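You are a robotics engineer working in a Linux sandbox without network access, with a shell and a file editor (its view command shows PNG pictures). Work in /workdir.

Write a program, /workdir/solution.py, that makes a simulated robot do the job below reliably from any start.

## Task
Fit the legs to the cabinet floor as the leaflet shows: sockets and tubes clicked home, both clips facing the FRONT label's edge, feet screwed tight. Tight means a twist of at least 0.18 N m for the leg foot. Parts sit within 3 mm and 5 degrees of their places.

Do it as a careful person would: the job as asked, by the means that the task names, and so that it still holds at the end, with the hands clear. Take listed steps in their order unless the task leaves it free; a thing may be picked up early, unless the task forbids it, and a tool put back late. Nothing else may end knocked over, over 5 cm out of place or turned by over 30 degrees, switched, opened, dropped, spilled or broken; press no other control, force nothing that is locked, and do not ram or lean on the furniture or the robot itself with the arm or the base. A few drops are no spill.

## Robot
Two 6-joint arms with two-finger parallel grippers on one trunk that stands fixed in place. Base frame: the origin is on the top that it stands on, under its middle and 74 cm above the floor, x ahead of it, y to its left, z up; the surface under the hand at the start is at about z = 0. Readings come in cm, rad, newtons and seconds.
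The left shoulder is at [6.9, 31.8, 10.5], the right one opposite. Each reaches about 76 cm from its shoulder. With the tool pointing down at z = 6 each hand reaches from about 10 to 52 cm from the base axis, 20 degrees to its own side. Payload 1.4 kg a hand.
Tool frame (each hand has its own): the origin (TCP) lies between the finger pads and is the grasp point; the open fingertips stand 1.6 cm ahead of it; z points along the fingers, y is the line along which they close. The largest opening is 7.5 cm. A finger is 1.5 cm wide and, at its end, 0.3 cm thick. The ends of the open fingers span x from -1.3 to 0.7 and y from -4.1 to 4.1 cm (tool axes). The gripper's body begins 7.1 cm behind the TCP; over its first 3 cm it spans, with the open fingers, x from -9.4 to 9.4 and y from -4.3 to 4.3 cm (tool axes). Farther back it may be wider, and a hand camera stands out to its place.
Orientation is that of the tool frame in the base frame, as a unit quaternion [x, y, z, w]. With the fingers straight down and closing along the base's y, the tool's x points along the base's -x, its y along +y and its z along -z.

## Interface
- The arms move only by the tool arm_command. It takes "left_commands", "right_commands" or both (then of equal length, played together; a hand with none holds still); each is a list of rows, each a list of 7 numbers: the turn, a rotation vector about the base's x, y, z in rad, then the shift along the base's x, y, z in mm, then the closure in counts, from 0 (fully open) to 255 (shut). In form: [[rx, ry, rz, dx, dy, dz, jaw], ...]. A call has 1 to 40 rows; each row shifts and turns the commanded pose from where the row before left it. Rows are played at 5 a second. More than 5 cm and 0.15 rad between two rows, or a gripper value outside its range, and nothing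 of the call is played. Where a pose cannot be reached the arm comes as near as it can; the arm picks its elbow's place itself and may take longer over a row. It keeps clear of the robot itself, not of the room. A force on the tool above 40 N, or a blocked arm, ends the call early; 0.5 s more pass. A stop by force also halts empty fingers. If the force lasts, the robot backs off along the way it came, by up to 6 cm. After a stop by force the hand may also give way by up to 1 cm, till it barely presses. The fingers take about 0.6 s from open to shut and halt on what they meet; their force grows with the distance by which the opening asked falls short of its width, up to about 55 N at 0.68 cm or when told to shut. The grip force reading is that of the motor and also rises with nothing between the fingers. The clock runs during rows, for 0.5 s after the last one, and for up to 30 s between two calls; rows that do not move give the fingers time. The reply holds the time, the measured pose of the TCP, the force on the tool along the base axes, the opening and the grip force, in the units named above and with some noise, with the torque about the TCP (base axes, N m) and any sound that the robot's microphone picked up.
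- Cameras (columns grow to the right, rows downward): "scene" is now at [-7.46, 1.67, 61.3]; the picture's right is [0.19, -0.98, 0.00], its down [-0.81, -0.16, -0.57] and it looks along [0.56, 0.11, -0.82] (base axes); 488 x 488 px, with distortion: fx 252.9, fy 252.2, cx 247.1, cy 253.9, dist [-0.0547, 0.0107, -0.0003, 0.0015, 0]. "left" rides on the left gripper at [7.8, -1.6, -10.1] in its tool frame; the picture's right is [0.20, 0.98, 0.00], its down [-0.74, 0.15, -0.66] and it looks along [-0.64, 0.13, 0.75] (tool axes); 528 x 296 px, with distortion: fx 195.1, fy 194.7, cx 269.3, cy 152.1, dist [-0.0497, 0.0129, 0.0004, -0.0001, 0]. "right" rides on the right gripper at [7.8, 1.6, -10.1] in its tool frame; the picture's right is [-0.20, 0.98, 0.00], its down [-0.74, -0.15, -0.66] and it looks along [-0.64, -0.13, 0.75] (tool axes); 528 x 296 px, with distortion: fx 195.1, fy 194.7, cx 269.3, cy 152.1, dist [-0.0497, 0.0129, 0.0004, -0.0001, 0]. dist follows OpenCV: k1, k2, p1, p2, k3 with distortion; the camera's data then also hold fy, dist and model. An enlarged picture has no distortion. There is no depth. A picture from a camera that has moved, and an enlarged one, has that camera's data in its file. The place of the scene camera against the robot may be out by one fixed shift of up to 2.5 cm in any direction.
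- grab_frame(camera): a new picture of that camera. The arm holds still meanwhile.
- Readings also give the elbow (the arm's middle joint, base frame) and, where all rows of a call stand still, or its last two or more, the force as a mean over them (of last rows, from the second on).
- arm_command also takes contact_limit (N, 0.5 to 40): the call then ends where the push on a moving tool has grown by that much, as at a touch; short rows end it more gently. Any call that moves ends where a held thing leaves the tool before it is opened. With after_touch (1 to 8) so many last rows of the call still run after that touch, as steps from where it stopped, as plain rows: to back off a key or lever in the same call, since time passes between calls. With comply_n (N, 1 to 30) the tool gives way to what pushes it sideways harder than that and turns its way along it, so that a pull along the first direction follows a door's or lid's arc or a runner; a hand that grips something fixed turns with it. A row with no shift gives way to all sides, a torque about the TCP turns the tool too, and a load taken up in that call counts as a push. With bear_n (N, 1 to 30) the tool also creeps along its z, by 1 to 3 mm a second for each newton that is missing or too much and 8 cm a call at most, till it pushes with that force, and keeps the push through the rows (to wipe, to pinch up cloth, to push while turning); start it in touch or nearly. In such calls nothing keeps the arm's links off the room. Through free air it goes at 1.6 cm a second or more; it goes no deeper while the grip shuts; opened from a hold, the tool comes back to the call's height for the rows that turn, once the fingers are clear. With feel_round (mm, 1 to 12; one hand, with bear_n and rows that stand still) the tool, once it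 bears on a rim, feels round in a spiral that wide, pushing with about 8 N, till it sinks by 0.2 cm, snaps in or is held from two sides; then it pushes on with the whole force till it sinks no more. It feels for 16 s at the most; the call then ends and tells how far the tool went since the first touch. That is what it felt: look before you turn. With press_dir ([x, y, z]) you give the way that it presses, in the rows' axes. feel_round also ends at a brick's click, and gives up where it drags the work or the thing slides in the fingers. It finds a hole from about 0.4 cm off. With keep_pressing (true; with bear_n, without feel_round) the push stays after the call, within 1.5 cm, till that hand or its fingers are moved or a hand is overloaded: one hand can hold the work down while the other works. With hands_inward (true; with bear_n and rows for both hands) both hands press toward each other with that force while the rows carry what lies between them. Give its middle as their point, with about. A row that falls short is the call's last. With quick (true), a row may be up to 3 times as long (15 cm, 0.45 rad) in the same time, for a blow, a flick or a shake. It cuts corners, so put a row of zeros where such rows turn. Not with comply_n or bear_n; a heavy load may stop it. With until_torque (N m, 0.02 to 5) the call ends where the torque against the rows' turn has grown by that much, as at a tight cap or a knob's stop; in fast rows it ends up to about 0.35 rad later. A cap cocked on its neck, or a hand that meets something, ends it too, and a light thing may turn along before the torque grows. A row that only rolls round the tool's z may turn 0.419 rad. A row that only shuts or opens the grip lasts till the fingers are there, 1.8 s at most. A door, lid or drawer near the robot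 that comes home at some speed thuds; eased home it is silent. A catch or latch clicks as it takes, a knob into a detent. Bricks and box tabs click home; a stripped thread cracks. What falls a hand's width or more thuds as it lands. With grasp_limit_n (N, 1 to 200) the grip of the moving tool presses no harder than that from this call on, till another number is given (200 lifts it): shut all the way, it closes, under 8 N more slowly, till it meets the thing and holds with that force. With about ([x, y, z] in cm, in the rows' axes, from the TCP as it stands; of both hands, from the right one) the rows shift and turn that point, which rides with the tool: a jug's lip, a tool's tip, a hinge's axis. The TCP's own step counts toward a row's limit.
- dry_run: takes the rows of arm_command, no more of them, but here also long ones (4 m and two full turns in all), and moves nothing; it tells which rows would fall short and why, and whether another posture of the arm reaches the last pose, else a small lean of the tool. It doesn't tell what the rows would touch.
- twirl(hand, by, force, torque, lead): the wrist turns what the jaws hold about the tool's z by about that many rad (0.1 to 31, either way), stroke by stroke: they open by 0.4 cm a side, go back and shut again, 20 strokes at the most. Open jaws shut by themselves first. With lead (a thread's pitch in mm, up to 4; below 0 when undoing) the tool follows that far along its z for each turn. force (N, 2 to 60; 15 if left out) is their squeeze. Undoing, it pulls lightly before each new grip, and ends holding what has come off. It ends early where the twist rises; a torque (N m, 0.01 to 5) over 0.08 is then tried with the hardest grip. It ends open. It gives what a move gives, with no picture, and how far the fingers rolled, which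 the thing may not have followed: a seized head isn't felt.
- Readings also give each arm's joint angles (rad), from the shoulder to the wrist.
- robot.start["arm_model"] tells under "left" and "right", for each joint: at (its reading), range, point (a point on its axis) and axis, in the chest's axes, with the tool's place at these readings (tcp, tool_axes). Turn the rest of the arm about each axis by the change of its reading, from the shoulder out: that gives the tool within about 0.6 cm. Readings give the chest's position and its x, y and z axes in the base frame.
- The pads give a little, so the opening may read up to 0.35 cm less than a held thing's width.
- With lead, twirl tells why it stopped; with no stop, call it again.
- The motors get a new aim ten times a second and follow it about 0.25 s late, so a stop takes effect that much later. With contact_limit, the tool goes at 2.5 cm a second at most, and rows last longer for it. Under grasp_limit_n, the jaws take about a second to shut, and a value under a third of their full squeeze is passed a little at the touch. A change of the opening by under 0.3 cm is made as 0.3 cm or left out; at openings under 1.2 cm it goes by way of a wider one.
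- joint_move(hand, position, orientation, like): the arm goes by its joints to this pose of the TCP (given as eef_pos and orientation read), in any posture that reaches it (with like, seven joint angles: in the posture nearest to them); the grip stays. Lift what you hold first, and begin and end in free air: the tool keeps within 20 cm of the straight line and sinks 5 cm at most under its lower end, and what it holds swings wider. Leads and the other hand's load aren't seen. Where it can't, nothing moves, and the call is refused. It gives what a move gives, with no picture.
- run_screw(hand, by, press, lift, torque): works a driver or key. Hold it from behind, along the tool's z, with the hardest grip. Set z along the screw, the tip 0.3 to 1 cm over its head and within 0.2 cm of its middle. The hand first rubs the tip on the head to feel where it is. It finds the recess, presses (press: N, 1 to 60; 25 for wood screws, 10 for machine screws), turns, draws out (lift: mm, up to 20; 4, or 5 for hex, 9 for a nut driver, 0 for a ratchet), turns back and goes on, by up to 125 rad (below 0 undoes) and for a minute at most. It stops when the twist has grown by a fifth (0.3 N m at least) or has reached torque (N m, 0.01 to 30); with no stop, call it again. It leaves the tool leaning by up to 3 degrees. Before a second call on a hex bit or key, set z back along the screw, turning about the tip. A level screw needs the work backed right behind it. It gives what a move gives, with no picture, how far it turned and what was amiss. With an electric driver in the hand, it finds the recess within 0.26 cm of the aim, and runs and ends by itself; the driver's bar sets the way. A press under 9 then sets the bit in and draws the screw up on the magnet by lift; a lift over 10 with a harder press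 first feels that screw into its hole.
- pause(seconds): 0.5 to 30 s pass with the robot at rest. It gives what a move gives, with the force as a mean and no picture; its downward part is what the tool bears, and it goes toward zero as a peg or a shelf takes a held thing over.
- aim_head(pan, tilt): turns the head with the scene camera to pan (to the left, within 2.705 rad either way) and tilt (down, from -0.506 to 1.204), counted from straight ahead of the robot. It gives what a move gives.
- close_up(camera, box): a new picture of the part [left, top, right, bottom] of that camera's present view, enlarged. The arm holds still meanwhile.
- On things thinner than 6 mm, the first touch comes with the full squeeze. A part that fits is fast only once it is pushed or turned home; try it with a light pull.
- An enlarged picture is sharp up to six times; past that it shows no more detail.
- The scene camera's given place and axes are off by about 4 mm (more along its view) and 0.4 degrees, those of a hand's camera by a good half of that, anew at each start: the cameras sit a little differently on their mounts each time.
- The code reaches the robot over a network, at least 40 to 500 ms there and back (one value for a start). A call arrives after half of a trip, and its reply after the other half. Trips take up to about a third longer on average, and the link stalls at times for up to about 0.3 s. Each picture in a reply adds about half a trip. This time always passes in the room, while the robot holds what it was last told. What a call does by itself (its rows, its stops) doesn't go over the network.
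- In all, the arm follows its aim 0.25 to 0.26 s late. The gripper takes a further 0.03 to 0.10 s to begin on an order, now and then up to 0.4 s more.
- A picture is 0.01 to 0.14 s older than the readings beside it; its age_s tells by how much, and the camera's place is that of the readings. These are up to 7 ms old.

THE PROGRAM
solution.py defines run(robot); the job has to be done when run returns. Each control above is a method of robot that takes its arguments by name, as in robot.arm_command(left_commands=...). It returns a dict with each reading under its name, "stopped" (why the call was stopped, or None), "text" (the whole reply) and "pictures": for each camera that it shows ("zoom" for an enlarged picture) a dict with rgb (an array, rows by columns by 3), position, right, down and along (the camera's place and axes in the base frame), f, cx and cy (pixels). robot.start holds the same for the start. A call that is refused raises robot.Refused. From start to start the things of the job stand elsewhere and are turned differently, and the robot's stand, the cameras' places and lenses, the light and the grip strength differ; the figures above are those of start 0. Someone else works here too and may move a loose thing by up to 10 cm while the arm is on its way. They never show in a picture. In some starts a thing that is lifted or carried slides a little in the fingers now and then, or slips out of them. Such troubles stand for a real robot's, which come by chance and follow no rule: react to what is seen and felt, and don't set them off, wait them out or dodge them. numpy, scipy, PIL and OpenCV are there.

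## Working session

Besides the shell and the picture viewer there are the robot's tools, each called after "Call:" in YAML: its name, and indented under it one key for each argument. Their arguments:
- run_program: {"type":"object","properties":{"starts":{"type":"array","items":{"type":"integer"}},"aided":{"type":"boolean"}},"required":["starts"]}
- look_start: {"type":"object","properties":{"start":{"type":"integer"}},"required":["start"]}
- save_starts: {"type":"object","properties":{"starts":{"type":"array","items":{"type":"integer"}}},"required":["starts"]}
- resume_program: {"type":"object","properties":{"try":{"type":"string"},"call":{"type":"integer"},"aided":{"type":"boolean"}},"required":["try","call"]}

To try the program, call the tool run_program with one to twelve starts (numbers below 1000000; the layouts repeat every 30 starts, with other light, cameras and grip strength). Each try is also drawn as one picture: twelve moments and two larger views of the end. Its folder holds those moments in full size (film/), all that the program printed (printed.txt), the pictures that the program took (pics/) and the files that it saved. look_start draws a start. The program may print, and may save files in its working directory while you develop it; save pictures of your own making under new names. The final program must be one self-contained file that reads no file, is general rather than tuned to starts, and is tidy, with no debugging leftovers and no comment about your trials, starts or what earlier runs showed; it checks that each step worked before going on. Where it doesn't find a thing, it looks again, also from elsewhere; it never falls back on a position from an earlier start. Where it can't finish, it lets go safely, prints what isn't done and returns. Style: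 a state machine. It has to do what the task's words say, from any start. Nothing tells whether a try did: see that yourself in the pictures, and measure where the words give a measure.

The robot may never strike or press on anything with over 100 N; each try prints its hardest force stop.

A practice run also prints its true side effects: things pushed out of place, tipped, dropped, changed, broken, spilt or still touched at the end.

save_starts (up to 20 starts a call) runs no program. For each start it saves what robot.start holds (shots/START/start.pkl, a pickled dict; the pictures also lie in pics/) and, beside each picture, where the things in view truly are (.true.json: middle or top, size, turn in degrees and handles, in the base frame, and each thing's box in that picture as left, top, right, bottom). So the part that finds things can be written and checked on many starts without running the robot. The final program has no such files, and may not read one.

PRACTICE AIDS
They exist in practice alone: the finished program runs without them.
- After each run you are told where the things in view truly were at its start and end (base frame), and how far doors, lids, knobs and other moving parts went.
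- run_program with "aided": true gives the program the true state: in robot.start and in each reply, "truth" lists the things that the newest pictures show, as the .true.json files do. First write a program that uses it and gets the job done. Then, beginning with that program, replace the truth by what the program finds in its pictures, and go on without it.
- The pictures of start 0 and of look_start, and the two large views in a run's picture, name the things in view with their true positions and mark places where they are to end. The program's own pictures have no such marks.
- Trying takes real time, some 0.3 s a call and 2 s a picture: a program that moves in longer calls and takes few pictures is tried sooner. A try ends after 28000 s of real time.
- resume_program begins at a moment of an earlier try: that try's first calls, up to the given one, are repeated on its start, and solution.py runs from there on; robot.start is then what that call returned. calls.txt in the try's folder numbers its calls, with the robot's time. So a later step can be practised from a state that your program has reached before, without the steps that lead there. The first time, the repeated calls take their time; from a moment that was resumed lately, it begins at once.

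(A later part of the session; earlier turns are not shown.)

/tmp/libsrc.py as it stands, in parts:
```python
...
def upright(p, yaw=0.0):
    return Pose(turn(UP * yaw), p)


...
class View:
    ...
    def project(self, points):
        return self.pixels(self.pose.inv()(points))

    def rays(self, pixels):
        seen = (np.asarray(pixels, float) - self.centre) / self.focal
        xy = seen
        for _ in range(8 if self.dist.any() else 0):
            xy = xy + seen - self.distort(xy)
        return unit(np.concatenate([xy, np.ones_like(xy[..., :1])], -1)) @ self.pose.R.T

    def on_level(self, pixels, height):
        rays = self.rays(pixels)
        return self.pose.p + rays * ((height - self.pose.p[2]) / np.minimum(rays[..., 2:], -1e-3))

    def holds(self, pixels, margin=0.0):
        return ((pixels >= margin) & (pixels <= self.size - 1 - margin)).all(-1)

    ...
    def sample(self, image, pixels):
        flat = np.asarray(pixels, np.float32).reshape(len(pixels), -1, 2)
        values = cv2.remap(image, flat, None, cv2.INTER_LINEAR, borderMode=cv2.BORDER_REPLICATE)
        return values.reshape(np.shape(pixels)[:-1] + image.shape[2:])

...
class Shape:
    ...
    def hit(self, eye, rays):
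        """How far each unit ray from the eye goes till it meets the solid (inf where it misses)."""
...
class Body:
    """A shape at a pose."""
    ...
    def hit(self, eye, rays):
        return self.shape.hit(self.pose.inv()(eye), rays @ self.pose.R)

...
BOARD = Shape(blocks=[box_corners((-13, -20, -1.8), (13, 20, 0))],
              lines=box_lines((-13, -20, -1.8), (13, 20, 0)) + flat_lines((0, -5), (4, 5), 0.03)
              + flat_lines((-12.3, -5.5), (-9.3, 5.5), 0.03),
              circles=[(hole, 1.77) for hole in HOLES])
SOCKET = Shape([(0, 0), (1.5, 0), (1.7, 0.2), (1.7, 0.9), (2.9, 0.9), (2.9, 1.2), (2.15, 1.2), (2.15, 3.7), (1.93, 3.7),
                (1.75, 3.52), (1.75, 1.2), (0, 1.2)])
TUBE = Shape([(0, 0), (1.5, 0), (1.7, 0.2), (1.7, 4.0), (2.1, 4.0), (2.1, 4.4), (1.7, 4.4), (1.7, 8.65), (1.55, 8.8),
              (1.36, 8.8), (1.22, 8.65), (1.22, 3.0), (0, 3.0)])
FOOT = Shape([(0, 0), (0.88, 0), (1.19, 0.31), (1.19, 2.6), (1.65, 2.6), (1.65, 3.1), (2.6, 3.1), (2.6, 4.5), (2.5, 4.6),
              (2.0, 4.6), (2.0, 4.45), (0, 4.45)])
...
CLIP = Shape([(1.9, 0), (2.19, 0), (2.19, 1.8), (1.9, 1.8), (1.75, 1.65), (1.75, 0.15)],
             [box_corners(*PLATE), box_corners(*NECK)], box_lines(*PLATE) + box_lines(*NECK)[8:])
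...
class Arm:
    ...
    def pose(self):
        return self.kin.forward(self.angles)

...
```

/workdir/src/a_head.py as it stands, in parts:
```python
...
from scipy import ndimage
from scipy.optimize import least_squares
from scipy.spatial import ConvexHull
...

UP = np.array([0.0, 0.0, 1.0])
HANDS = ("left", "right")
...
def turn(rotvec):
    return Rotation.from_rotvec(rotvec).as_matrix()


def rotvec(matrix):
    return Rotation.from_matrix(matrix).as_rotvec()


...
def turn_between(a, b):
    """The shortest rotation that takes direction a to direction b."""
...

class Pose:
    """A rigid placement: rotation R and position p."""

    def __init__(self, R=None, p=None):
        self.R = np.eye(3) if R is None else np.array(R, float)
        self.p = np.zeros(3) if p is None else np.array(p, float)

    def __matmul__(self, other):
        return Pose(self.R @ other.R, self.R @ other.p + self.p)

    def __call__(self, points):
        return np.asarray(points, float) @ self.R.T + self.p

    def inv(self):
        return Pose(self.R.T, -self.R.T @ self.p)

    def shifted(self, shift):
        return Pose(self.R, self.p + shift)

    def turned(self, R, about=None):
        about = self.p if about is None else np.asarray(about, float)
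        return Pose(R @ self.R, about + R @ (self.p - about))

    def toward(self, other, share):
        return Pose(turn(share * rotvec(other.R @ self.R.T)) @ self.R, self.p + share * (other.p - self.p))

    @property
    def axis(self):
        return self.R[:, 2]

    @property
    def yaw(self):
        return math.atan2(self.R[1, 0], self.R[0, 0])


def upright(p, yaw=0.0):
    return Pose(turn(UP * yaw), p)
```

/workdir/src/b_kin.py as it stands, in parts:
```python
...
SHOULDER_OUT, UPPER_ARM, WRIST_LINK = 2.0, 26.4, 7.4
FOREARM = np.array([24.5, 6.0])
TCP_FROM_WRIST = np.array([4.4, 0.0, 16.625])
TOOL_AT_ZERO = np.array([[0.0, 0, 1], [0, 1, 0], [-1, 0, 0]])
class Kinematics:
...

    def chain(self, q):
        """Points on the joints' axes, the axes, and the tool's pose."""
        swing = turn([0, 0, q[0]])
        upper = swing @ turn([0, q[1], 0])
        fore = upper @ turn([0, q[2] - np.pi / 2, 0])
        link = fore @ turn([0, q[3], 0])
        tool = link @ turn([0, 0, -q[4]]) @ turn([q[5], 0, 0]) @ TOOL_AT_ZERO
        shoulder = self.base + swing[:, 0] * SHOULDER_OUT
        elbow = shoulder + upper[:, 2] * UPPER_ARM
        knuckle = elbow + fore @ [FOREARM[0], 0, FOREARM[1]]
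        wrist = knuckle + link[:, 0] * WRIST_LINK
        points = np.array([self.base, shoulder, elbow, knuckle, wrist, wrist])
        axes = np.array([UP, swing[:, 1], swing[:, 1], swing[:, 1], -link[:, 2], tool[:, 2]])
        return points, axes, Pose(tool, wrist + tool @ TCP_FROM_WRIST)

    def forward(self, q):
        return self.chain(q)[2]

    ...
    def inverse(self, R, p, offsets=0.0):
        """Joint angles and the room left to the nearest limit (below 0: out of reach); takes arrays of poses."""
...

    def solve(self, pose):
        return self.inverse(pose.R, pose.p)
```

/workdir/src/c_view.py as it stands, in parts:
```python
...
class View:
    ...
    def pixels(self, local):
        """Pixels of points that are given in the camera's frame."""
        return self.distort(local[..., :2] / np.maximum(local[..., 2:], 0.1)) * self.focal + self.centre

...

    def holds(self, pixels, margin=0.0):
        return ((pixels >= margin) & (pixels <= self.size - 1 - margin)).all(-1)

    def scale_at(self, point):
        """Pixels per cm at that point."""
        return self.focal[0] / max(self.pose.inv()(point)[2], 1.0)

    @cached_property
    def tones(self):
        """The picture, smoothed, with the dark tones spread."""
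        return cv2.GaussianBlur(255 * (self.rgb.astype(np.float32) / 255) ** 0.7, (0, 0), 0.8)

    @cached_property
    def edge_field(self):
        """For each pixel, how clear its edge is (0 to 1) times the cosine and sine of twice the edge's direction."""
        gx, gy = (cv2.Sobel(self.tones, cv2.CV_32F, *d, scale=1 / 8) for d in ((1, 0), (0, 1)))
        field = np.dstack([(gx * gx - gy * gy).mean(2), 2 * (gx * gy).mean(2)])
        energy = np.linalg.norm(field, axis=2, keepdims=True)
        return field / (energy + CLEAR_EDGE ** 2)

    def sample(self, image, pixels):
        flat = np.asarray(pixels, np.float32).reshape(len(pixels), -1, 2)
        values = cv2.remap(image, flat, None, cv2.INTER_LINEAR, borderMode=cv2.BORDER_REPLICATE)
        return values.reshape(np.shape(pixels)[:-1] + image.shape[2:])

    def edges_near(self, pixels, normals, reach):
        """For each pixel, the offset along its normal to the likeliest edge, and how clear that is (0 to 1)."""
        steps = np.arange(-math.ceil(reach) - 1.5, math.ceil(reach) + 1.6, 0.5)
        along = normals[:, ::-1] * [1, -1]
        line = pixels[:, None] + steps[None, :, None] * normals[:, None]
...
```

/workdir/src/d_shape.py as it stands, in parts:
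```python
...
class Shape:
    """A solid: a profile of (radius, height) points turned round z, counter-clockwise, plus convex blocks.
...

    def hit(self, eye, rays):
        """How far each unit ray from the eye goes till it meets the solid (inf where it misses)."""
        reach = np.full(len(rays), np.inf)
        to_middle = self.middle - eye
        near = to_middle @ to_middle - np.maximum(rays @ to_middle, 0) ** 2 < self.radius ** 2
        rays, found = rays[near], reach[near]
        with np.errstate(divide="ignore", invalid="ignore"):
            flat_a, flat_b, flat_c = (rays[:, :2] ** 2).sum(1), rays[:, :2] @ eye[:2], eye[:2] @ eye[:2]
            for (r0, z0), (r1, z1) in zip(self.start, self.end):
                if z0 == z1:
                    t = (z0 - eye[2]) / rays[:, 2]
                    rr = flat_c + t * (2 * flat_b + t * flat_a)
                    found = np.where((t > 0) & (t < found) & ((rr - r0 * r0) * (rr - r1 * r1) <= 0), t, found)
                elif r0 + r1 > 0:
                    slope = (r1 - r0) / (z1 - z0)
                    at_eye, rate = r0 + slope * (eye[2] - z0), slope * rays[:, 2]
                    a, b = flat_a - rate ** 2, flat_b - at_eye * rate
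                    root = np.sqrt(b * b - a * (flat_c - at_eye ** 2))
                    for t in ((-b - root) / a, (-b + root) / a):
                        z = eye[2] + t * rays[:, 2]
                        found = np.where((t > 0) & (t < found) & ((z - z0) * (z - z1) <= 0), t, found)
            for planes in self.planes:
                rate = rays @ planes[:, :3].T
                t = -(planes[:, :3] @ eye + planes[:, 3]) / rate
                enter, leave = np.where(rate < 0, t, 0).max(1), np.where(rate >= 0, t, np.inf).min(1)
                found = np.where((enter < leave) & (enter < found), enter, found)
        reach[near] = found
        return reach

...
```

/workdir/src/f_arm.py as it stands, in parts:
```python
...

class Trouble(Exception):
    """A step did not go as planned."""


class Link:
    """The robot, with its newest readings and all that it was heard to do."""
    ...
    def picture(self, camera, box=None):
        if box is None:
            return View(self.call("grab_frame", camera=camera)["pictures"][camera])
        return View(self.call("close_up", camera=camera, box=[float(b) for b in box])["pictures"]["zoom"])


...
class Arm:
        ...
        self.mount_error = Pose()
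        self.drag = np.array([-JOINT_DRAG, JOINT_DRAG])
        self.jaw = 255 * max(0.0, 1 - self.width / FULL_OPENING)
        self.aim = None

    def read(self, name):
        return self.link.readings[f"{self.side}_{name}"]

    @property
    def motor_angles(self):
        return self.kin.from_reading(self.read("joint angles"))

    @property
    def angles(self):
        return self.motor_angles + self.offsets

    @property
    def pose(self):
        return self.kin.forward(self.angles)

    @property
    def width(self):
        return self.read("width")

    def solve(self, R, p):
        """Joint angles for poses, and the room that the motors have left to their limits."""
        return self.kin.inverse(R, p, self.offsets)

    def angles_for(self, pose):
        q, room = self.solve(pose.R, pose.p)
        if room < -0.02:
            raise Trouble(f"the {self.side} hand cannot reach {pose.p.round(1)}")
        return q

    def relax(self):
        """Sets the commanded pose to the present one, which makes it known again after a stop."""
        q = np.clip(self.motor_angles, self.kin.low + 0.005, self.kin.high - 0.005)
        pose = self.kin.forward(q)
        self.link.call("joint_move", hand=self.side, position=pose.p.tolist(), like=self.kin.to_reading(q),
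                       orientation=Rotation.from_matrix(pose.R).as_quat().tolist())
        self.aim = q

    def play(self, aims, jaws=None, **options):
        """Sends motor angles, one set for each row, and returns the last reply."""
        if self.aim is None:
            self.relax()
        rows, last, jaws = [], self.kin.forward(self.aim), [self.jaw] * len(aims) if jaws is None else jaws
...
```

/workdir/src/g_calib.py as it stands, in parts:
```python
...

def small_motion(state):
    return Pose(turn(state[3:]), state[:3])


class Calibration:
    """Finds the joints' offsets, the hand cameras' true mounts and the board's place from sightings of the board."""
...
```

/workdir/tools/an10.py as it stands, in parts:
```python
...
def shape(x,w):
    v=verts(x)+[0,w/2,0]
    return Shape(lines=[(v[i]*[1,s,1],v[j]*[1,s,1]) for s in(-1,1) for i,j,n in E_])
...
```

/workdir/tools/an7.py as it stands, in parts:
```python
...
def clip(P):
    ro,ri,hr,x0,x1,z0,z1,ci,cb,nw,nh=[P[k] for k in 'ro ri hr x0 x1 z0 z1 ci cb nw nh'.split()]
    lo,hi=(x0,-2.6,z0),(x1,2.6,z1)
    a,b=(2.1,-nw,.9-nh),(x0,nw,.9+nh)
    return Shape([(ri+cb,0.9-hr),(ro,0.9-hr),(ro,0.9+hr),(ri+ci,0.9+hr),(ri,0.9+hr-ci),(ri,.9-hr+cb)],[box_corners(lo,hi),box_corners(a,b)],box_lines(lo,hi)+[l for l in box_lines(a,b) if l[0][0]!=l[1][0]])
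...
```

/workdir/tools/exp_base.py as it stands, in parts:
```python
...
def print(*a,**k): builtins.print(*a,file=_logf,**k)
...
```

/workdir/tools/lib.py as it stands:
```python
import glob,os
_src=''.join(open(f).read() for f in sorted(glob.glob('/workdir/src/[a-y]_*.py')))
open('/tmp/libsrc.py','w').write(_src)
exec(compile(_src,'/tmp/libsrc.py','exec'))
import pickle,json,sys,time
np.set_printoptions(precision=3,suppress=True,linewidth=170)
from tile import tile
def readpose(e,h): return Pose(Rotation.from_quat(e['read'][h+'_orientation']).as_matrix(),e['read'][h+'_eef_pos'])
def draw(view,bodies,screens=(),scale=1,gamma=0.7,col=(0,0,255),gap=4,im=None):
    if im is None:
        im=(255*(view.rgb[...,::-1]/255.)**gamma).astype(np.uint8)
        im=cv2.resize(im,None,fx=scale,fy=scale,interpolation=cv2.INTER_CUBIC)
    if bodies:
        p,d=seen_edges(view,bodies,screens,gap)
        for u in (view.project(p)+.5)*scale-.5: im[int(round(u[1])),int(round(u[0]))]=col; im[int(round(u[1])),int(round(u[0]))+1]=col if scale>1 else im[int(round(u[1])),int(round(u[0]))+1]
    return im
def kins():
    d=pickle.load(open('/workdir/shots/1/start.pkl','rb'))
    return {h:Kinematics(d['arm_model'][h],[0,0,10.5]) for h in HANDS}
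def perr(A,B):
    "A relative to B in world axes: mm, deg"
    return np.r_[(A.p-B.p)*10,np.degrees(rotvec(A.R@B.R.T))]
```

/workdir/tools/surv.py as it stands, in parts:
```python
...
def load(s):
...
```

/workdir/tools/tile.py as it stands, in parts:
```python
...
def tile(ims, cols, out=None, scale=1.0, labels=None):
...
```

View /workdir/view/a.png

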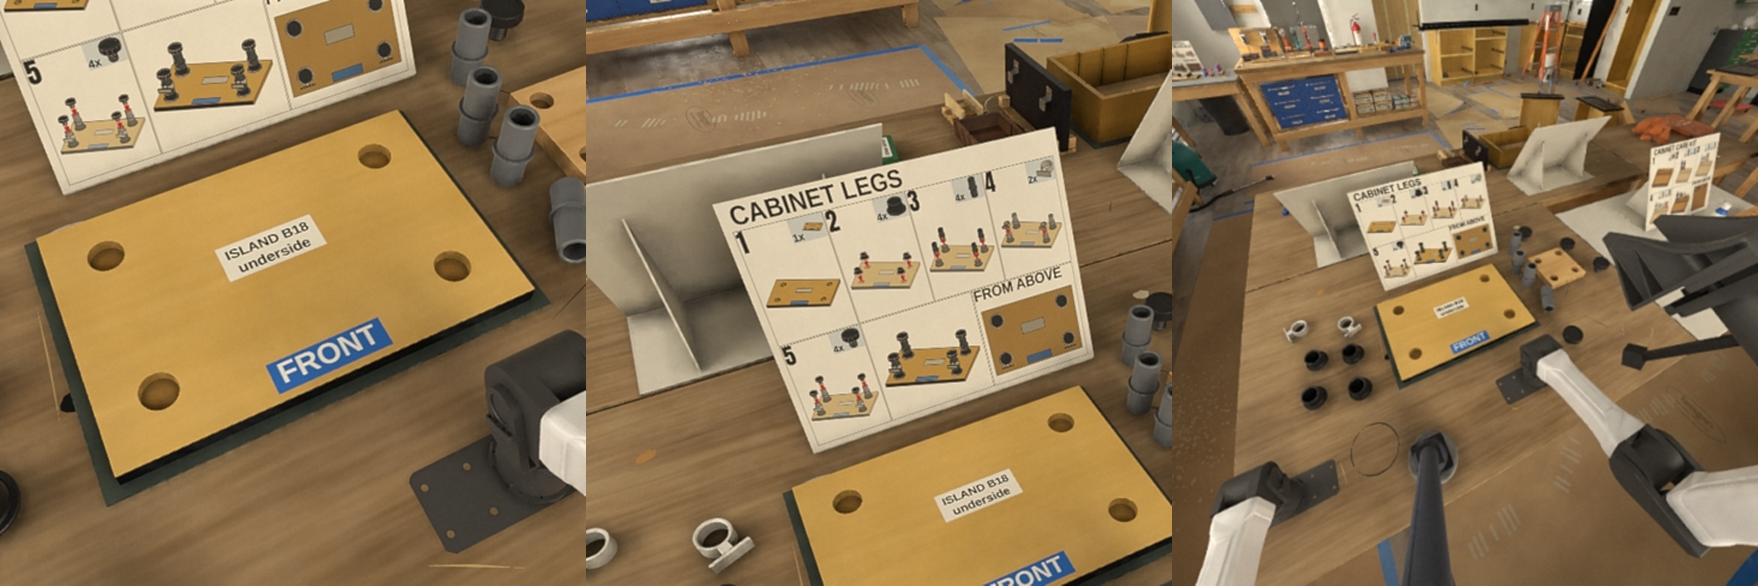

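```bash
cd /workdir/tools && cat > an12.py <<'EOF'
from surv import *
V,T,board,f=load(15)
v=V[3][1]
px=lambda u:np.array([(u[0]-586)/1.2,u[1]/1.2])
print([v.on_level(px(u),0.2) for u in((814,452),(1094,357))])
print([v.on_level(px(u),26.5) for u in((712,204),(1054,128))])
for s in (0,2,3,10,12,15,17,18):
    V,T,board,f=load(s)
    print(s,board.p,[(t['name'],t['centre'],t['yaw']) for t in T if 'holder' in t['name'] or 'leaf' in t['name']])
    print('   ',sorted([(t['name'].split()[-1],*t['centre'],t['tilt']) for t in T if 'leg ' in t['name'] or 'clip' in t['name']]))
import glob
for s in range(20):
    for fn in glob.glob(f'../shots/{s}/pics/*.true.json'):
        for t in json.load(open(fn))['things']:
            if t['name'] not in('cabinet floor','toe kick clip','leg socket','leg tube','leg foot','foot holder'): print(s,t['name'],t['centre'],t['size'],t['yaw'])
EOF
python3 an12.py
```

```text
[array([50.89 , -2.879,  0.2  ]), array([ 50.643, -44.927,   0.2  ])]
[array([65.504, -2.808, 26.5  ]), array([ 65.174, -44.575,  26.5  ])]
0 [32. 21.  2.] []
    [('clip', 51.9, 47.6, 0.9, 0), ('clip', 54.1, 59.2, 0.9, 0), ('foot', 11.2, -13.7, 2.3, 0), ('foot', 26.4, -33.5, 2.3, 0), ('foot', 53.2, -10.2, 2.3, 0), ('foot', 54.5, -21.9, 2.3, 0), ('socket', 19.4, 50.9, 1.9, 0), ('socket', 27.1, 64.6, 1.9, 0), ('socket', 30.7, 55.7, 1.9, 0), ('socket', 32.8, 47.3, 1.9, 0), ('tube', 14.5, 5.3, 2.1, 84), ('tube', 32.5, -7.3, 4.4, 0), ('tube', 39.4, -4.9, 4.4, 0), ('tube', 45.8, -4.8, 4.4, 0)]
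2 [ 32. -19.   2.] []
    [('clip', 33.7, 11.4, 0.9, 0), ('clip', 46.9, 7.9, 0.9, 0), ('foot', 20.7, -59.0, 2.3, 0), ('foot', 23.1, -70.6, 2.3, 0), ('foot', 52.1, -70.6, 2.3, 0), ('foot', 61.4, -51.7, 2.3, 0), ('socket', 13.3, 9.1, 1.9, 0), ('socket', 15.0, 19.6, 1.9, 0), ('socket', 24.4, 9.1, 1.9, 0), ('socket', 29.1, 22.0, 1.9, 0), ('tube', 23.8, -46.2, 4.4, 0), ('tube', 31.8, -45.9, 4.4, 0), ('tube', 40.0, -44.0, 2.1, 84), ('tube', 49.8, -45.6, 4.4, 0)]
3 [ 32. -19.   2.] []
    [('clip', 44.4, 10.1, 0.9, 0), ('clip', 53.9, 18.0, 0.9, 0), ('foot', 10.5, -47.8, 2.3, 0), ('foot', 22.6, -63.9, 2.3, 0), ('foot', 50.2, -69.9, 2.3, 0), ('foot', 50.6, -57.8, 2.3, 0), ('socket', 18.5, 8.4, 1.9, 0), ('socket', 24.2, 18.6, 1.9, 0), ('socket', 30.0, 9.1, 1.9, 0), ('socket', 36.1, 18.7, 1.9, 0), ('tube', 24.8, -45.8, 4.4, 0), ('tube', 32.6, -44.6, 4.4, 0), ('tube', 39.0, -45.7, 4.4, 0), ('tube', 50.8, -45.9, 2.1, 84)]
10 [32. -9.  2.] []
    [('clip', 45.5, 20.9, 0.9, 0), ('clip', 54.1, 17.5, 0.9, 0), ('foot', 13.5, -20.0, 2.0, 63), ('foot', 13.9, -42.4, 2.3, 0), ('foot', 15.6, -54.4, 2.3, 0), ('foot', 54.4, -49.1, 2.3, 0), ('socket', 20.8, 19.1, 1.9, 0), ('socket', 24.7, 32.1, 1.9, 0), ('socket', 32.4, 20.4, 1.9, 0), ('socket', 37.0, 29.1, 1.9, 0), ('tube', 25.0, -36.2, 4.4, 0), ('tube', 31.4, -36.7, 4.4, 0), ('tube', 38.6, -34.2, 2.1, 84), ('tube', 51.3, -36.9, 2.1, 84)]
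12 [32. 21.  2.] []
    [('clip', 45.9, 62.2, 0.9, 0), ('clip', 56.3, 48.0, 0.9, 0), ('foot', 9.9, -1.4, 2.3, 0), ('foot', 13.4, -17.2, 2.3, 0), ('foot', 36.8, -32.3, 2.3, 0), ('foot', 54.1, -16.6, 2.3, 0), ('socket', 16.3, 51.6, 1.9, 0), ('socket', 22.6, 60.2, 1.9, 0), ('socket', 25.9, 48.2, 1.9, 0), ('socket', 33.6, 48.8, 1.9, 0), ('tube', 25.6, -5.8, 2.1, 84), ('tube', 33.1, -6.7, 4.4, 0), ('tube', 39.1, -6.1, 4.4, 0), ('tube', 51.1, -6.3, 4.4, 0)]
15 [ 32. -19.   2.] []
    [('clip', 41.9, 10.6, 0.9, 0), ('clip', 47.1, 24.6, 0.9, 0), ('foot', 10.1, -44.4, 2.3, 0), ('foot', 27.4, -71.5, 2.3, 0), ('foot', 40.5, -67.7, 2.3, 0), ('foot', 52.6, -57.4, 2.3, 0), ('socket', 21.7, 11.1, 1.9, 0), ('socket', 24.3, 21.8, 1.9, 0), ('socket', 31.9, 10.9, 1.9, 0), ('socket', 34.3, 20.2, 1.9, 0), ('tube', 24.0, -46.9, 2.1, 84), ('tube', 33.0, -45.6, 4.4, 0), ('tube', 39.4, -45.6, 4.4, 0), ('tube', 47.8, -49.8, 4.4, 0)]
17 [ 32. -19.   2.] []
    [('clip', 44.3, 21.0, 0.9, 0), ('clip', 51.1, 9.0, 0.9, 0), ('foot', 15.2, -59.7, 2.3, 0), ('foot', 22.0, -71.2, 2.3, 0), ('foot', 39.8, -72.5, 2.3, 0), ('foot', 55.8, -52.4, 2.3, 0), ('socket', 21.9, 18.3, 1.9, 0), ('socket', 23.9, 9.7, 1.9, 0), ('socket', 32.8, 6.8, 1.9, 0), ('socket', 34.4, 20.4, 1.9, 0), ('tube', 21.2, -48.8, 4.4, 0), ('tube', 30.3, -45.7, 2.1, 84), ('tube', 38.8, -45.8, 4.4, 0), ('tube', 53.9, -44.6, 4.4, 0)]
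18 [ 32. -19.   2.] []
    [('clip', 45.2, 23.9, 0.9, 0), ('clip', 49.8, 8.7, 0.9, 0), ('foot', 22.4, -59.0, 2.3, 0), ('foot', 28.1, -72.5, 2.3, 0), ('foot', 55.1, -54.3, 2.3, 0), ('foot', 57.1, -65.7, 2.3, 0), ('socket', 21.8, 11.0, 1.9, 0), ('socket', 22.1, 19.1, 1.9, 0), ('socket', 34.8, 7.5, 1.9, 0), ('socket', 35.2, 22.8, 1.9, 0), ('tube', 13.2, -40.4, 4.4, 0), ('tube', 33.1, -44.8, 2.1, 84), ('tube', 39.0, -45.8, 4.4, 0), ('tube', 48.4, -46.3, 4.4, 0)]
7 leg leaflet [54.6, -23.3, 13.3] [42.0, 19.3, 26.5] -89.0
7 leg leaflet [54.6, -23.3, 13.3] [42.0, 19.3, 26.5] -89.0
7 leg leaflet [54.6, -23.3, 13.3] [42.0, 19.3, 26.5] -89.0
9 leg leaflet [58.8, -12.8, 13.3] [42.0, 19.3, 26.5] -92.0
9 leg leaflet [58.8, -12.8, 13.3] [42.0, 19.3, 26.5] -92.0
9 leg leaflet [58.8, -12.8, 13.3] [42.0, 19.3, 26.5] -92.0
15 leg leaflet [60.2, -23.8, 13.3] [42.0, 19.3, 26.5] -90.0
15 leg leaflet [60.2, -23.8, 13.3] [42.0, 19.3, 26.5] -90.0
15 leg leaflet [60.2, -23.8, 13.3] [42.0, 19.3, 26.5] -90.0
16 leg leaflet [54.0, -18.3, 13.3] [42.0, 19.3, 26.5] -91.0
16 leg leaflet [54.0, -18.3, 13.3] [42.0, 19.3, 26.5] -91.0
16 leg leaflet [54.0, -18.3, 13.3] [42.0, 19.3, 26.5] -91.0
```

```bash
cd /workdir/tools && cat > truth.py <<'EOF'
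from surv import *
SH={'leg socket':SOCKET,'leg tube':TUBE,'leg foot':FOOT,'toe kick clip':CLIP}
def mask(v,b):
    px=v.project(b.pose(b.shape.corners)); lo=np.clip(px.min(0),0,v.size-1).astype(int); hi=np.clip(px.max(0),0,v.size-1).astype(int)+1
    g=np.mgrid[lo[1]:hi[1],lo[0]:hi[0]].reshape(2,-1).T[:,::-1]; m=np.zeros(v.rgb.shape[:2],bool)
    h=np.isfinite(b.hit(v.pose.p,v.rays(g))); m[g[h,1],g[h,0]]=True; return m
def body(t):
    s=SH[t['name']]; p=np.array([*t['centre'][:2],t['foot_top_z'][0]]); y=np.radians(t['yaw'])
    if s is CLIP: return Body(s,upright(p+0.75*np.array([-np.sin(y),np.cos(y),0]),y-np.pi/2))
    return Body(s,upright(p))
EOF
cat > an12.py <<'EOF'
from truth import *
for s in (0,2,3,10,12,15,17,18):
    V,T,board,f=load(s); st={}
    for tag,v,e in V:
        if tag not in('tile','board'): continue
        im=cv2.GaussianBlur(v.rgb.astype(np.float32),(0,0),1.5)+8; warm=np.log(im[...,0]/im[...,2]); lum=np.log(im.mean(2)); gr=np.log(im[...,1]**2/im[...,0]/im[...,2])
        F=np.dstack([warm,gr,lum])
        if tag=='board': st['board']=[F[mask(v,Body(BOARD,board))]]; continue
        st.setdefault('all',[]).append(F.reshape(-1,3)[::7])
        for t in T:
            if t['name'] in SH and t['tilt']==0:
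                b=body(t)
                if v.holds(v.project(b.middle),20): st.setdefault(t['name'].split()[-1],[]).append(F[ndimage.binary_erosion(mask(v,b),iterations=2)])
    print(s)
    for k in sorted(st):
        a=np.vstack(st[k]); q=np.percentile(a,[10,50,90],axis=0); print('  %-7s'%k,'warm',q[:,0].round(2),'green',q[:,1].round(2),'lum',np.exp(q[:,2]).round(0))
EOF
python3 an12.py
```

```text
0
  all     warm [0.09 0.5  0.75] green [0.06 0.15 0.36] lum [ 50. 111. 177.]
  board   warm [0.31 0.77 0.81] green [0.2  0.38 0.4 ] lum [131. 162. 169.]
  clip    warm [0.11 0.16 0.22] green [0.07 0.08 0.1 ] lum [ 98. 135. 195.]
  foot    warm [0.06 0.07 0.18] green [0.04 0.06 0.08] lum [43. 48. 55.]
  socket  warm [0.06 0.12 0.27] green [0.04 0.06 0.1 ] lum [14. 33. 58.]
  tube    warm [0.01 0.05 0.13] green [0.04 0.05 0.06] lum [ 40.  82. 110.]
2
  all     warm [0.19 0.61 0.84] green [0.06 0.16 0.33] lum [ 70. 120. 181.]
  board   warm [0.45 0.87 0.91] green [0.2  0.4  0.42] lum [137. 169. 177.]
  clip    warm [0.17 0.24 0.33] green [0.08 0.09 0.1 ] lum [108. 159. 221.]
  foot    warm [0.18 0.2  0.26] green [0.05 0.06 0.08] lum [47. 54. 91.]
  socket  warm [0.18 0.23 0.33] green [0.05 0.07 0.1 ] lum [17. 37. 58.]
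  tube    warm [0.13 0.15 0.19] green [0.04 0.05 0.06] lum [ 63. 102. 125.]
3
  all     warm [0.11 0.53 0.77] green [0.02 0.11 0.3 ] lum [ 62. 107. 184.]
  board   warm [0.37 0.8  0.83] green [0.16 0.35 0.37] lum [131. 160. 169.]
  clip    warm [0.14 0.18 0.39] green [0.04 0.05 0.08] lum [103. 146. 194.]
  foot    warm [0.1  0.11 0.3 ] green [0.01 0.02 0.05] lum [47. 57. 91.]
  socket  warm [0.08 0.14 0.34] green [-0.01  0.02  0.08] lum [15. 38. 70.]
  tube    warm [0.05 0.07 0.27] green [0.   0.01 0.04] lum [ 60. 102. 127.]
10
  all     warm [0.12 0.52 0.77] green [0.02 0.11 0.24] lum [ 57. 101. 157.]
  board   warm [0.35 0.8  0.84] green [0.16 0.35 0.37] lum [113. 138. 147.]
  clip    warm [0.14 0.17 0.21] green [0.04 0.05 0.06] lum [ 92. 130. 184.]
  foot    warm [0.09 0.11 0.21] green [-0.    0.02  0.04] lum [38. 42. 48.]
  socket  warm [0.08 0.13 0.23] green [-0.01  0.02  0.05] lum [14. 32. 50.]
  tube    warm [0.03 0.05 0.1 ] green [-0.    0.01  0.03] lum [40. 74. 92.]
12
  all     warm [0.1  0.51 0.79] green [-0.02  0.07  0.29] lum [ 55. 120. 221.]
  board   warm [0.38 0.8  0.84] green [0.14 0.31 0.34] lum [143. 171. 181.]
  clip    warm [0.14 0.19 0.24] green [0.01 0.02 0.03] lum [ 75. 114. 179.]
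  foot    warm [0.1  0.12 0.24] green [-0.03 -0.01  0.01] lum [46. 52. 62.]
  socket  warm [0.02 0.12 0.32] green [-0.04 -0.01  0.03] lum [ 13.  38. 252.]
  tube    warm [0.05 0.07 0.19] green [-0.03 -0.02 -0.  ] lum [ 38.  95. 131.]
15
  all     warm [0.17 0.59 0.84] green [0.04 0.14 0.32] lum [ 61. 108. 170.]
  board   warm [0.45 0.87 0.91] green [0.18 0.39 0.41] lum [121. 150. 157.]
  clip    warm [0.19 0.24 0.4 ] green [0.06 0.07 0.09] lum [ 97. 138. 188.]
  foot    warm [0.16 0.18 0.37] green [0.03 0.05 0.08] lum [42. 45. 71.]
  socket  warm [0.15 0.19 0.39] green [0.02 0.04 0.09] lum [14. 38. 65.]
  tube    warm [0.1  0.12 0.24] green [0.03 0.03 0.05] lum [ 52.  90. 107.]
17
  all     warm [0.2  0.62 0.87] green [0.03 0.12 0.31] lum [ 59. 105. 153.]
  board   warm [0.44 0.9  0.94] green [0.16 0.37 0.39] lum [115. 144. 152.]
  clip    warm [0.22 0.27 0.34] green [0.05 0.06 0.07] lum [ 87. 124. 181.]
  foot    warm [0.2  0.23 0.31] green [0.   0.03 0.06] lum [35. 45. 63.]
  socket  warm [0.17 0.23 0.37] green [-0.01  0.03  0.08] lum [15. 34. 50.]
  tube    warm [0.14 0.16 0.22] green [0.   0.02 0.04] lum [42. 84. 98.]
18
  all     warm [0.1  0.53 0.75] green [0.05 0.15 0.33] lum [ 65. 112. 173.]
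  board   warm [0.34 0.79 0.82] green [0.19 0.39 0.41] lum [130. 160. 167.]
  clip    warm [0.1  0.17 0.22] green [0.07 0.08 0.1 ] lum [101. 147. 207.]
  foot    warm [0.1  0.11 0.16] green [0.04 0.05 0.08] lum [49. 53. 87.]
  socket  warm [0.09 0.13 0.24] green [0.03 0.06 0.1 ] lum [16. 37. 54.]
  tube    warm [0.04 0.06 0.11] green [0.04 0.05 0.06] lum [ 60.  96. 119.]
```

```bash
cd /workdir/tools && cat > an12.py <<'EOF'
from truth import *
ims=[]
for s in (0,18,10):
    V,T,board,f=load(s); v=V[0][1]
    g=np.stack(np.meshgrid(np.arange(75,-5,-.4),np.arange(85,-85,-.4),indexing='ij'),-1); P=np.dstack([g,np.full(g.shape[:2],2.)])
    top=v.sample(v.rgb,v.project(P)); im=cv2.GaussianBlur(top.astype(np.float32),(0,0),1)+8
    warm=np.log(im[...,0]/im[...,2]); gr=np.log(im[...,1]**2/im[...,0]/im[...,2])
    ims+=[top[...,::-1],np.clip(warm*255,0,255).astype(np.uint8),np.clip(gr*500,0,255).astype(np.uint8)]
tile(ims,3,'../view/a.png',1.2)
EOF
python3 an12.py
```

```text
(no output)
```

View /workdir/view/a.png

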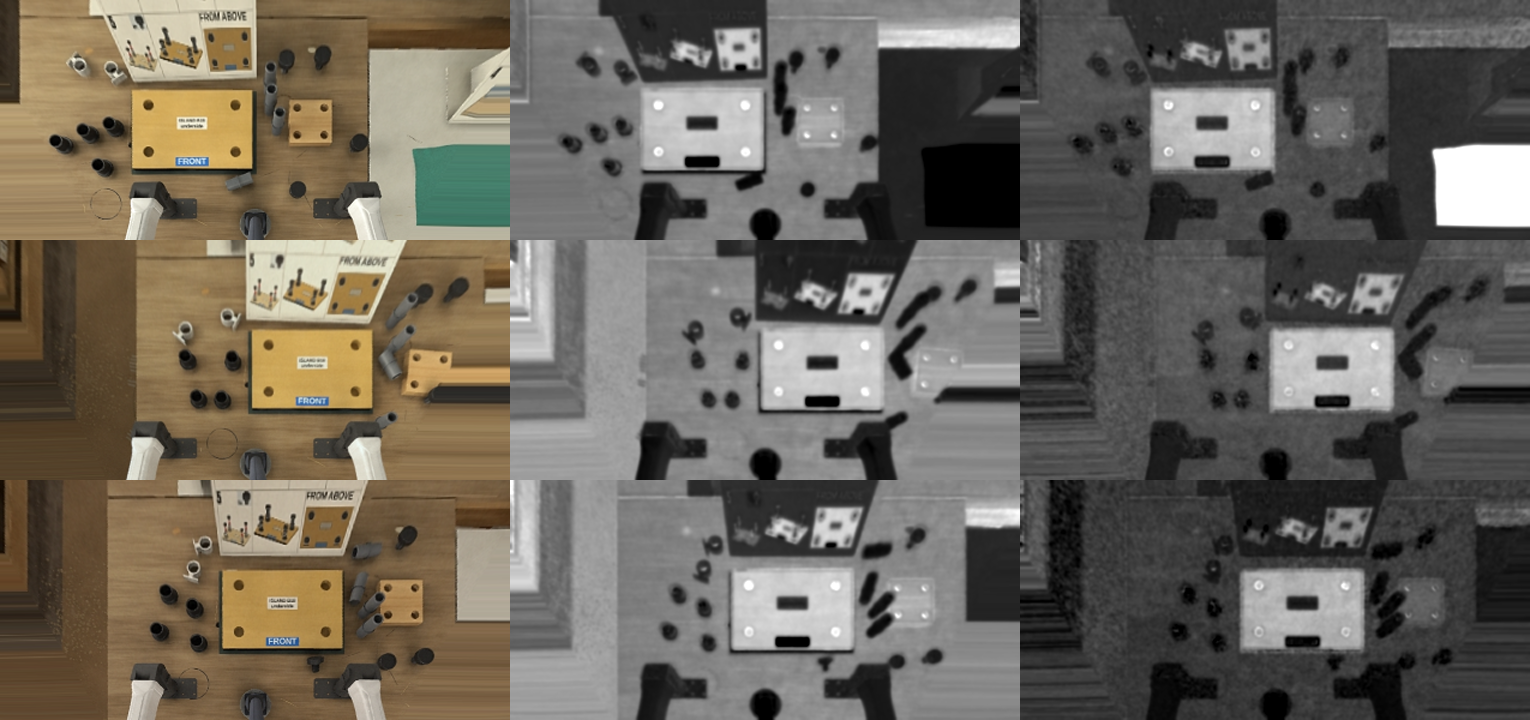

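```bash
cd /workdir && mkdir -p old && cp -r src old/src1 && python3 - <<'EOF'
import re
p='src/a_head.py'; s=open(p).read()
s=s.replace("from scipy.optimize import least_squares","from scipy.optimize import least_squares, linear_sum_assignment")
s=s.replace('''def rotvec(matrix):''','''def turn_about(axis, angle):
    return turn(np.multiply.outer(angle, axis))


def rotvec(matrix):''')
s=s.replace('''UP = np.array([0.0, 0.0, 1.0])''','''AHEAD, LEFT, UP = np.eye(3)''')
a=s.index('class Pose:')
s=s[:a]+'''class Pose:
    """A rigid placement, or a row of them: rotation R and position p."""

    def __init__(self, R=None, p=None):
        self.R = np.eye(3) if R is None else np.array(R, float)
        self.p = np.zeros(3) if p is None else np.array(p, float)
        if self.R.ndim > self.p.ndim + 1:
            self.p = np.tile(self.p, (len(self.R), 1))
        elif self.R.ndim < self.p.ndim + 1:
            self.R = np.tile(self.R, (len(self.p), 1, 1))

    def __getitem__(self, index):
        return Pose(self.R[index], self.p[index])

    def __matmul__(self, other):
        return Pose(self.R @ other.R, (self.R @ other.p[..., None])[..., 0] + self.p)

    def __call__(self, points):
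        return np.asarray(points, float) @ self.R.swapaxes(-1, -2) + (self.p if self.p.ndim == 1 else self.p[:, None])

    def inv(self):
        back = self.R.swapaxes(-1, -2)
        return Pose(back, -(back @ self.p[..., None])[..., 0])

    def shifted(self, shift):
        return Pose(self.R, self.p + shift)

    def turned(self, R, about):
        return Pose(R, about) @ self.shifted(-about)

    def toward(self, other, share):
        return Pose(turn(share * rotvec(other.R @ self.R.T)) @ self.R, self.p + share * (other.p - self.p))

    @property
    def axis(self):
        return self.R[..., 2]

    @property
    def yaw(self):
        return math.atan2(self.R[1, 0] - self.R[0, 1], self.R[0, 0] + self.R[1, 1])


def upright(p, yaw=0.0):
    return Pose(turn_about(UP, yaw), p)


def small_motion(state):
    return Pose(turn(state[3:]), state[:3])


def grid(*axes):
    return np.stack(np.meshgrid(*axes, indexing="ij"), -1).reshape(-1, len(axes))


class Trouble(Exception):
    """A step did not go as planned."""

'''
open(p,'w').write(s)

p='src/b_kin.py'; s=open(p).read()
a=s.index('    def chain(self, q):'); b=s.index('    def forward(self, q):')
s=s[:a]+'''    def chain(self, q):
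        """Points on the joints' axes, the axes, and the tool's pose; takes one set of angles or a row of them."""
        q = np.asarray(q).T
        swing = turn_about(UP, q[0])
        upper = swing @ turn_about(LEFT, q[1])
        fore = upper @ turn_about(LEFT, q[2] - np.pi / 2)
        link = fore @ turn_about(LEFT, q[3])
        tool = link @ turn_about(UP, -q[4]) @ turn_about(AHEAD, q[5]) @ TOOL_AT_ZERO
        shoulder = self.base + swing[..., 0] * SHOULDER_OUT
        elbow = shoulder + upper[..., 2] * UPPER_ARM
        knuckle = elbow + fore @ [FOREARM[0], 0, FOREARM[1]]
        wrist = knuckle + link[..., 0] * WRIST_LINK
        points = np.stack([self.base + 0 * wrist, shoulder, elbow, knuckle, wrist, wrist], -2)
        axes = np.stack([swing[..., 2], *[swing[..., 1]] * 3, -link[..., 2], tool[..., 2]], -2)
        return points, axes, Pose(tool, wrist + tool @ TCP_FROM_WRIST)

'''+s[b:]
s=s.replace('''
    def solve(self, pose):
        return self.inverse(pose.R, pose.p)
''','')
open(p,'w').write(s)

p='src/c_view.py'; s=open(p).read()
s=s.replace('''    @cached_property
    def edge_field(self):''','''    @cached_property
    def colours(self):
        """For each pixel its warmth (red against blue), its greenness and its brightness."""
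        red, green, blue = np.moveaxis(cv2.GaussianBlur(self.rgb.astype(np.float32), (0, 0), 1.2) + 8, 2, 0)
        return np.dstack([np.log(red / blue), np.log(green * green / red / blue), (red + green + blue) / 3])

    @cached_property
    def wood(self):
        """The colours of the table's top in this picture."""
        colours = self.colours[::3, ::3].reshape(-1, 3)
        wooden = (colours[:, 0] > 0.38) & (colours[:, 0] < 0.72) & (colours[:, 2] > 50)
        return np.median(colours[wooden], 0) if wooden.mean() > 0.03 else np.array([0.55, 0.12, 110.0])

    @cached_property
    def edge_field(self):''')
open(p,'w').write(s)

p='src/d_shape.py'; s=open(p).read()
s=s.replace('''    def hit(self, eye, rays):
        """How far each''','''    def gap(self, points):
        """How far points lie outside the solid, its bores counted as filled."""
        gap, across = np.full(len(points), np.inf), np.hypot(points[:, 0], points[:, 1])
        for (r0, z0), (r1, z1) in zip(self.start, self.end):
            if z1 > z0:
                out, over = across - max(r0, r1), np.abs(points[:, 2] - (z0 + z1) / 2) - (z1 - z0) / 2
                gap = np.minimum(gap, np.hypot(np.maximum(out, 0), np.maximum(over, 0)) + np.minimum(np.maximum(out, over), 0))
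        for planes in self.planes:
            gap = np.minimum(gap, (points @ planes[:, :3].T + planes[:, 3]).max(1))
        return gap

    def hit(self, eye, rays):
        """How far each''')
s=s.replace('''    @property
    def middle(self):
        return self.pose(self.shape.middle)
''','''    @property
    def middle(self):
        return self.pose(self.shape.middle)

    @property
    def corners(self):
        return self.pose(self.shape.corners)

    def gap(self, points):
        return self.shape.gap(self.pose.inv()(points))

    def silhouette(self, view, step=2):
        """The pixels of the view that the body covers."""
        covered = np.zeros(view.size[::-1], bool)
        local = view.pose.inv()(self.corners)
        if (local[:, 2] < 1).all():
            return covered
        box = np.array([[0, 0], view.size]) if (local[:, 2] < 1).any() else view.pixels(local)
        (left, top), (right, bottom) = (np.clip(c, 0, view.size).astype(int) for c in (box.min(0) - 2, box.max(0) + 3))
        rows, columns = np.arange(top, bottom, step), np.arange(left, right, step)
        if len(rows) and len(columns):
            met = np.isfinite(self.hit(view.pose.p, view.rays(grid(rows, columns)[:, ::-1] + (step - 1) / 2)))
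            met = met.reshape(len(rows), -1).repeat(step, 0).repeat(step, 1)
            covered[top:bottom, left:right] = met[:bottom - top, :right - left]
        return covered


def rod(a, b, radius):
    length = np.linalg.norm(b - a)
    return Body(Shape([(0, 0), (radius, 0), (radius, length), (0, length)]), Pose(turn_between(UP, b - a), a))
''')
open(p,'w').write(s)

p='src/f_arm.py'; s=open(p).read()
s=s.replace('''class Trouble(Exception):
    """A step did not go as planned."""


''','')
open(p,'w').write(s)
p='src/g_calib.py'; s=open(p).read()
s=s.replace('''def small_motion(state):
    return Pose(turn(state[3:]), state[:3])


''','')
open(p,'w').write(s)
EOF
cd tools && cat > an12.py <<'EOF'
from truth import *
V,T,board,f=load(15); v=V[3][1]
# rectify the leaflet's face
u,w=np.meshgrid(np.arange(22,-22,-.05),np.arange(31,-1,-.05))
P=np.dstack([50.75+w*np.sin(.5),-23.85+u,0.2+w*np.cos(.5)])
im=v.sample(v.rgb,v.project(P))[...,::-1].copy()
V,T,board,f=load(0); v=[v for t,v,e in V if t=='tile'][0]
u,w=np.meshgrid(np.arange(-9,-28,-.03),np.arange(44,25,-.03)); P=np.dstack([w,u,2.2+0*w])
im2=v.sample(v.rgb,v.project(P))[...,::-1].copy()
tile([im,im2],2,'../view/a.png')
EOF
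python3 an12.py
```

```text
(no output)
```

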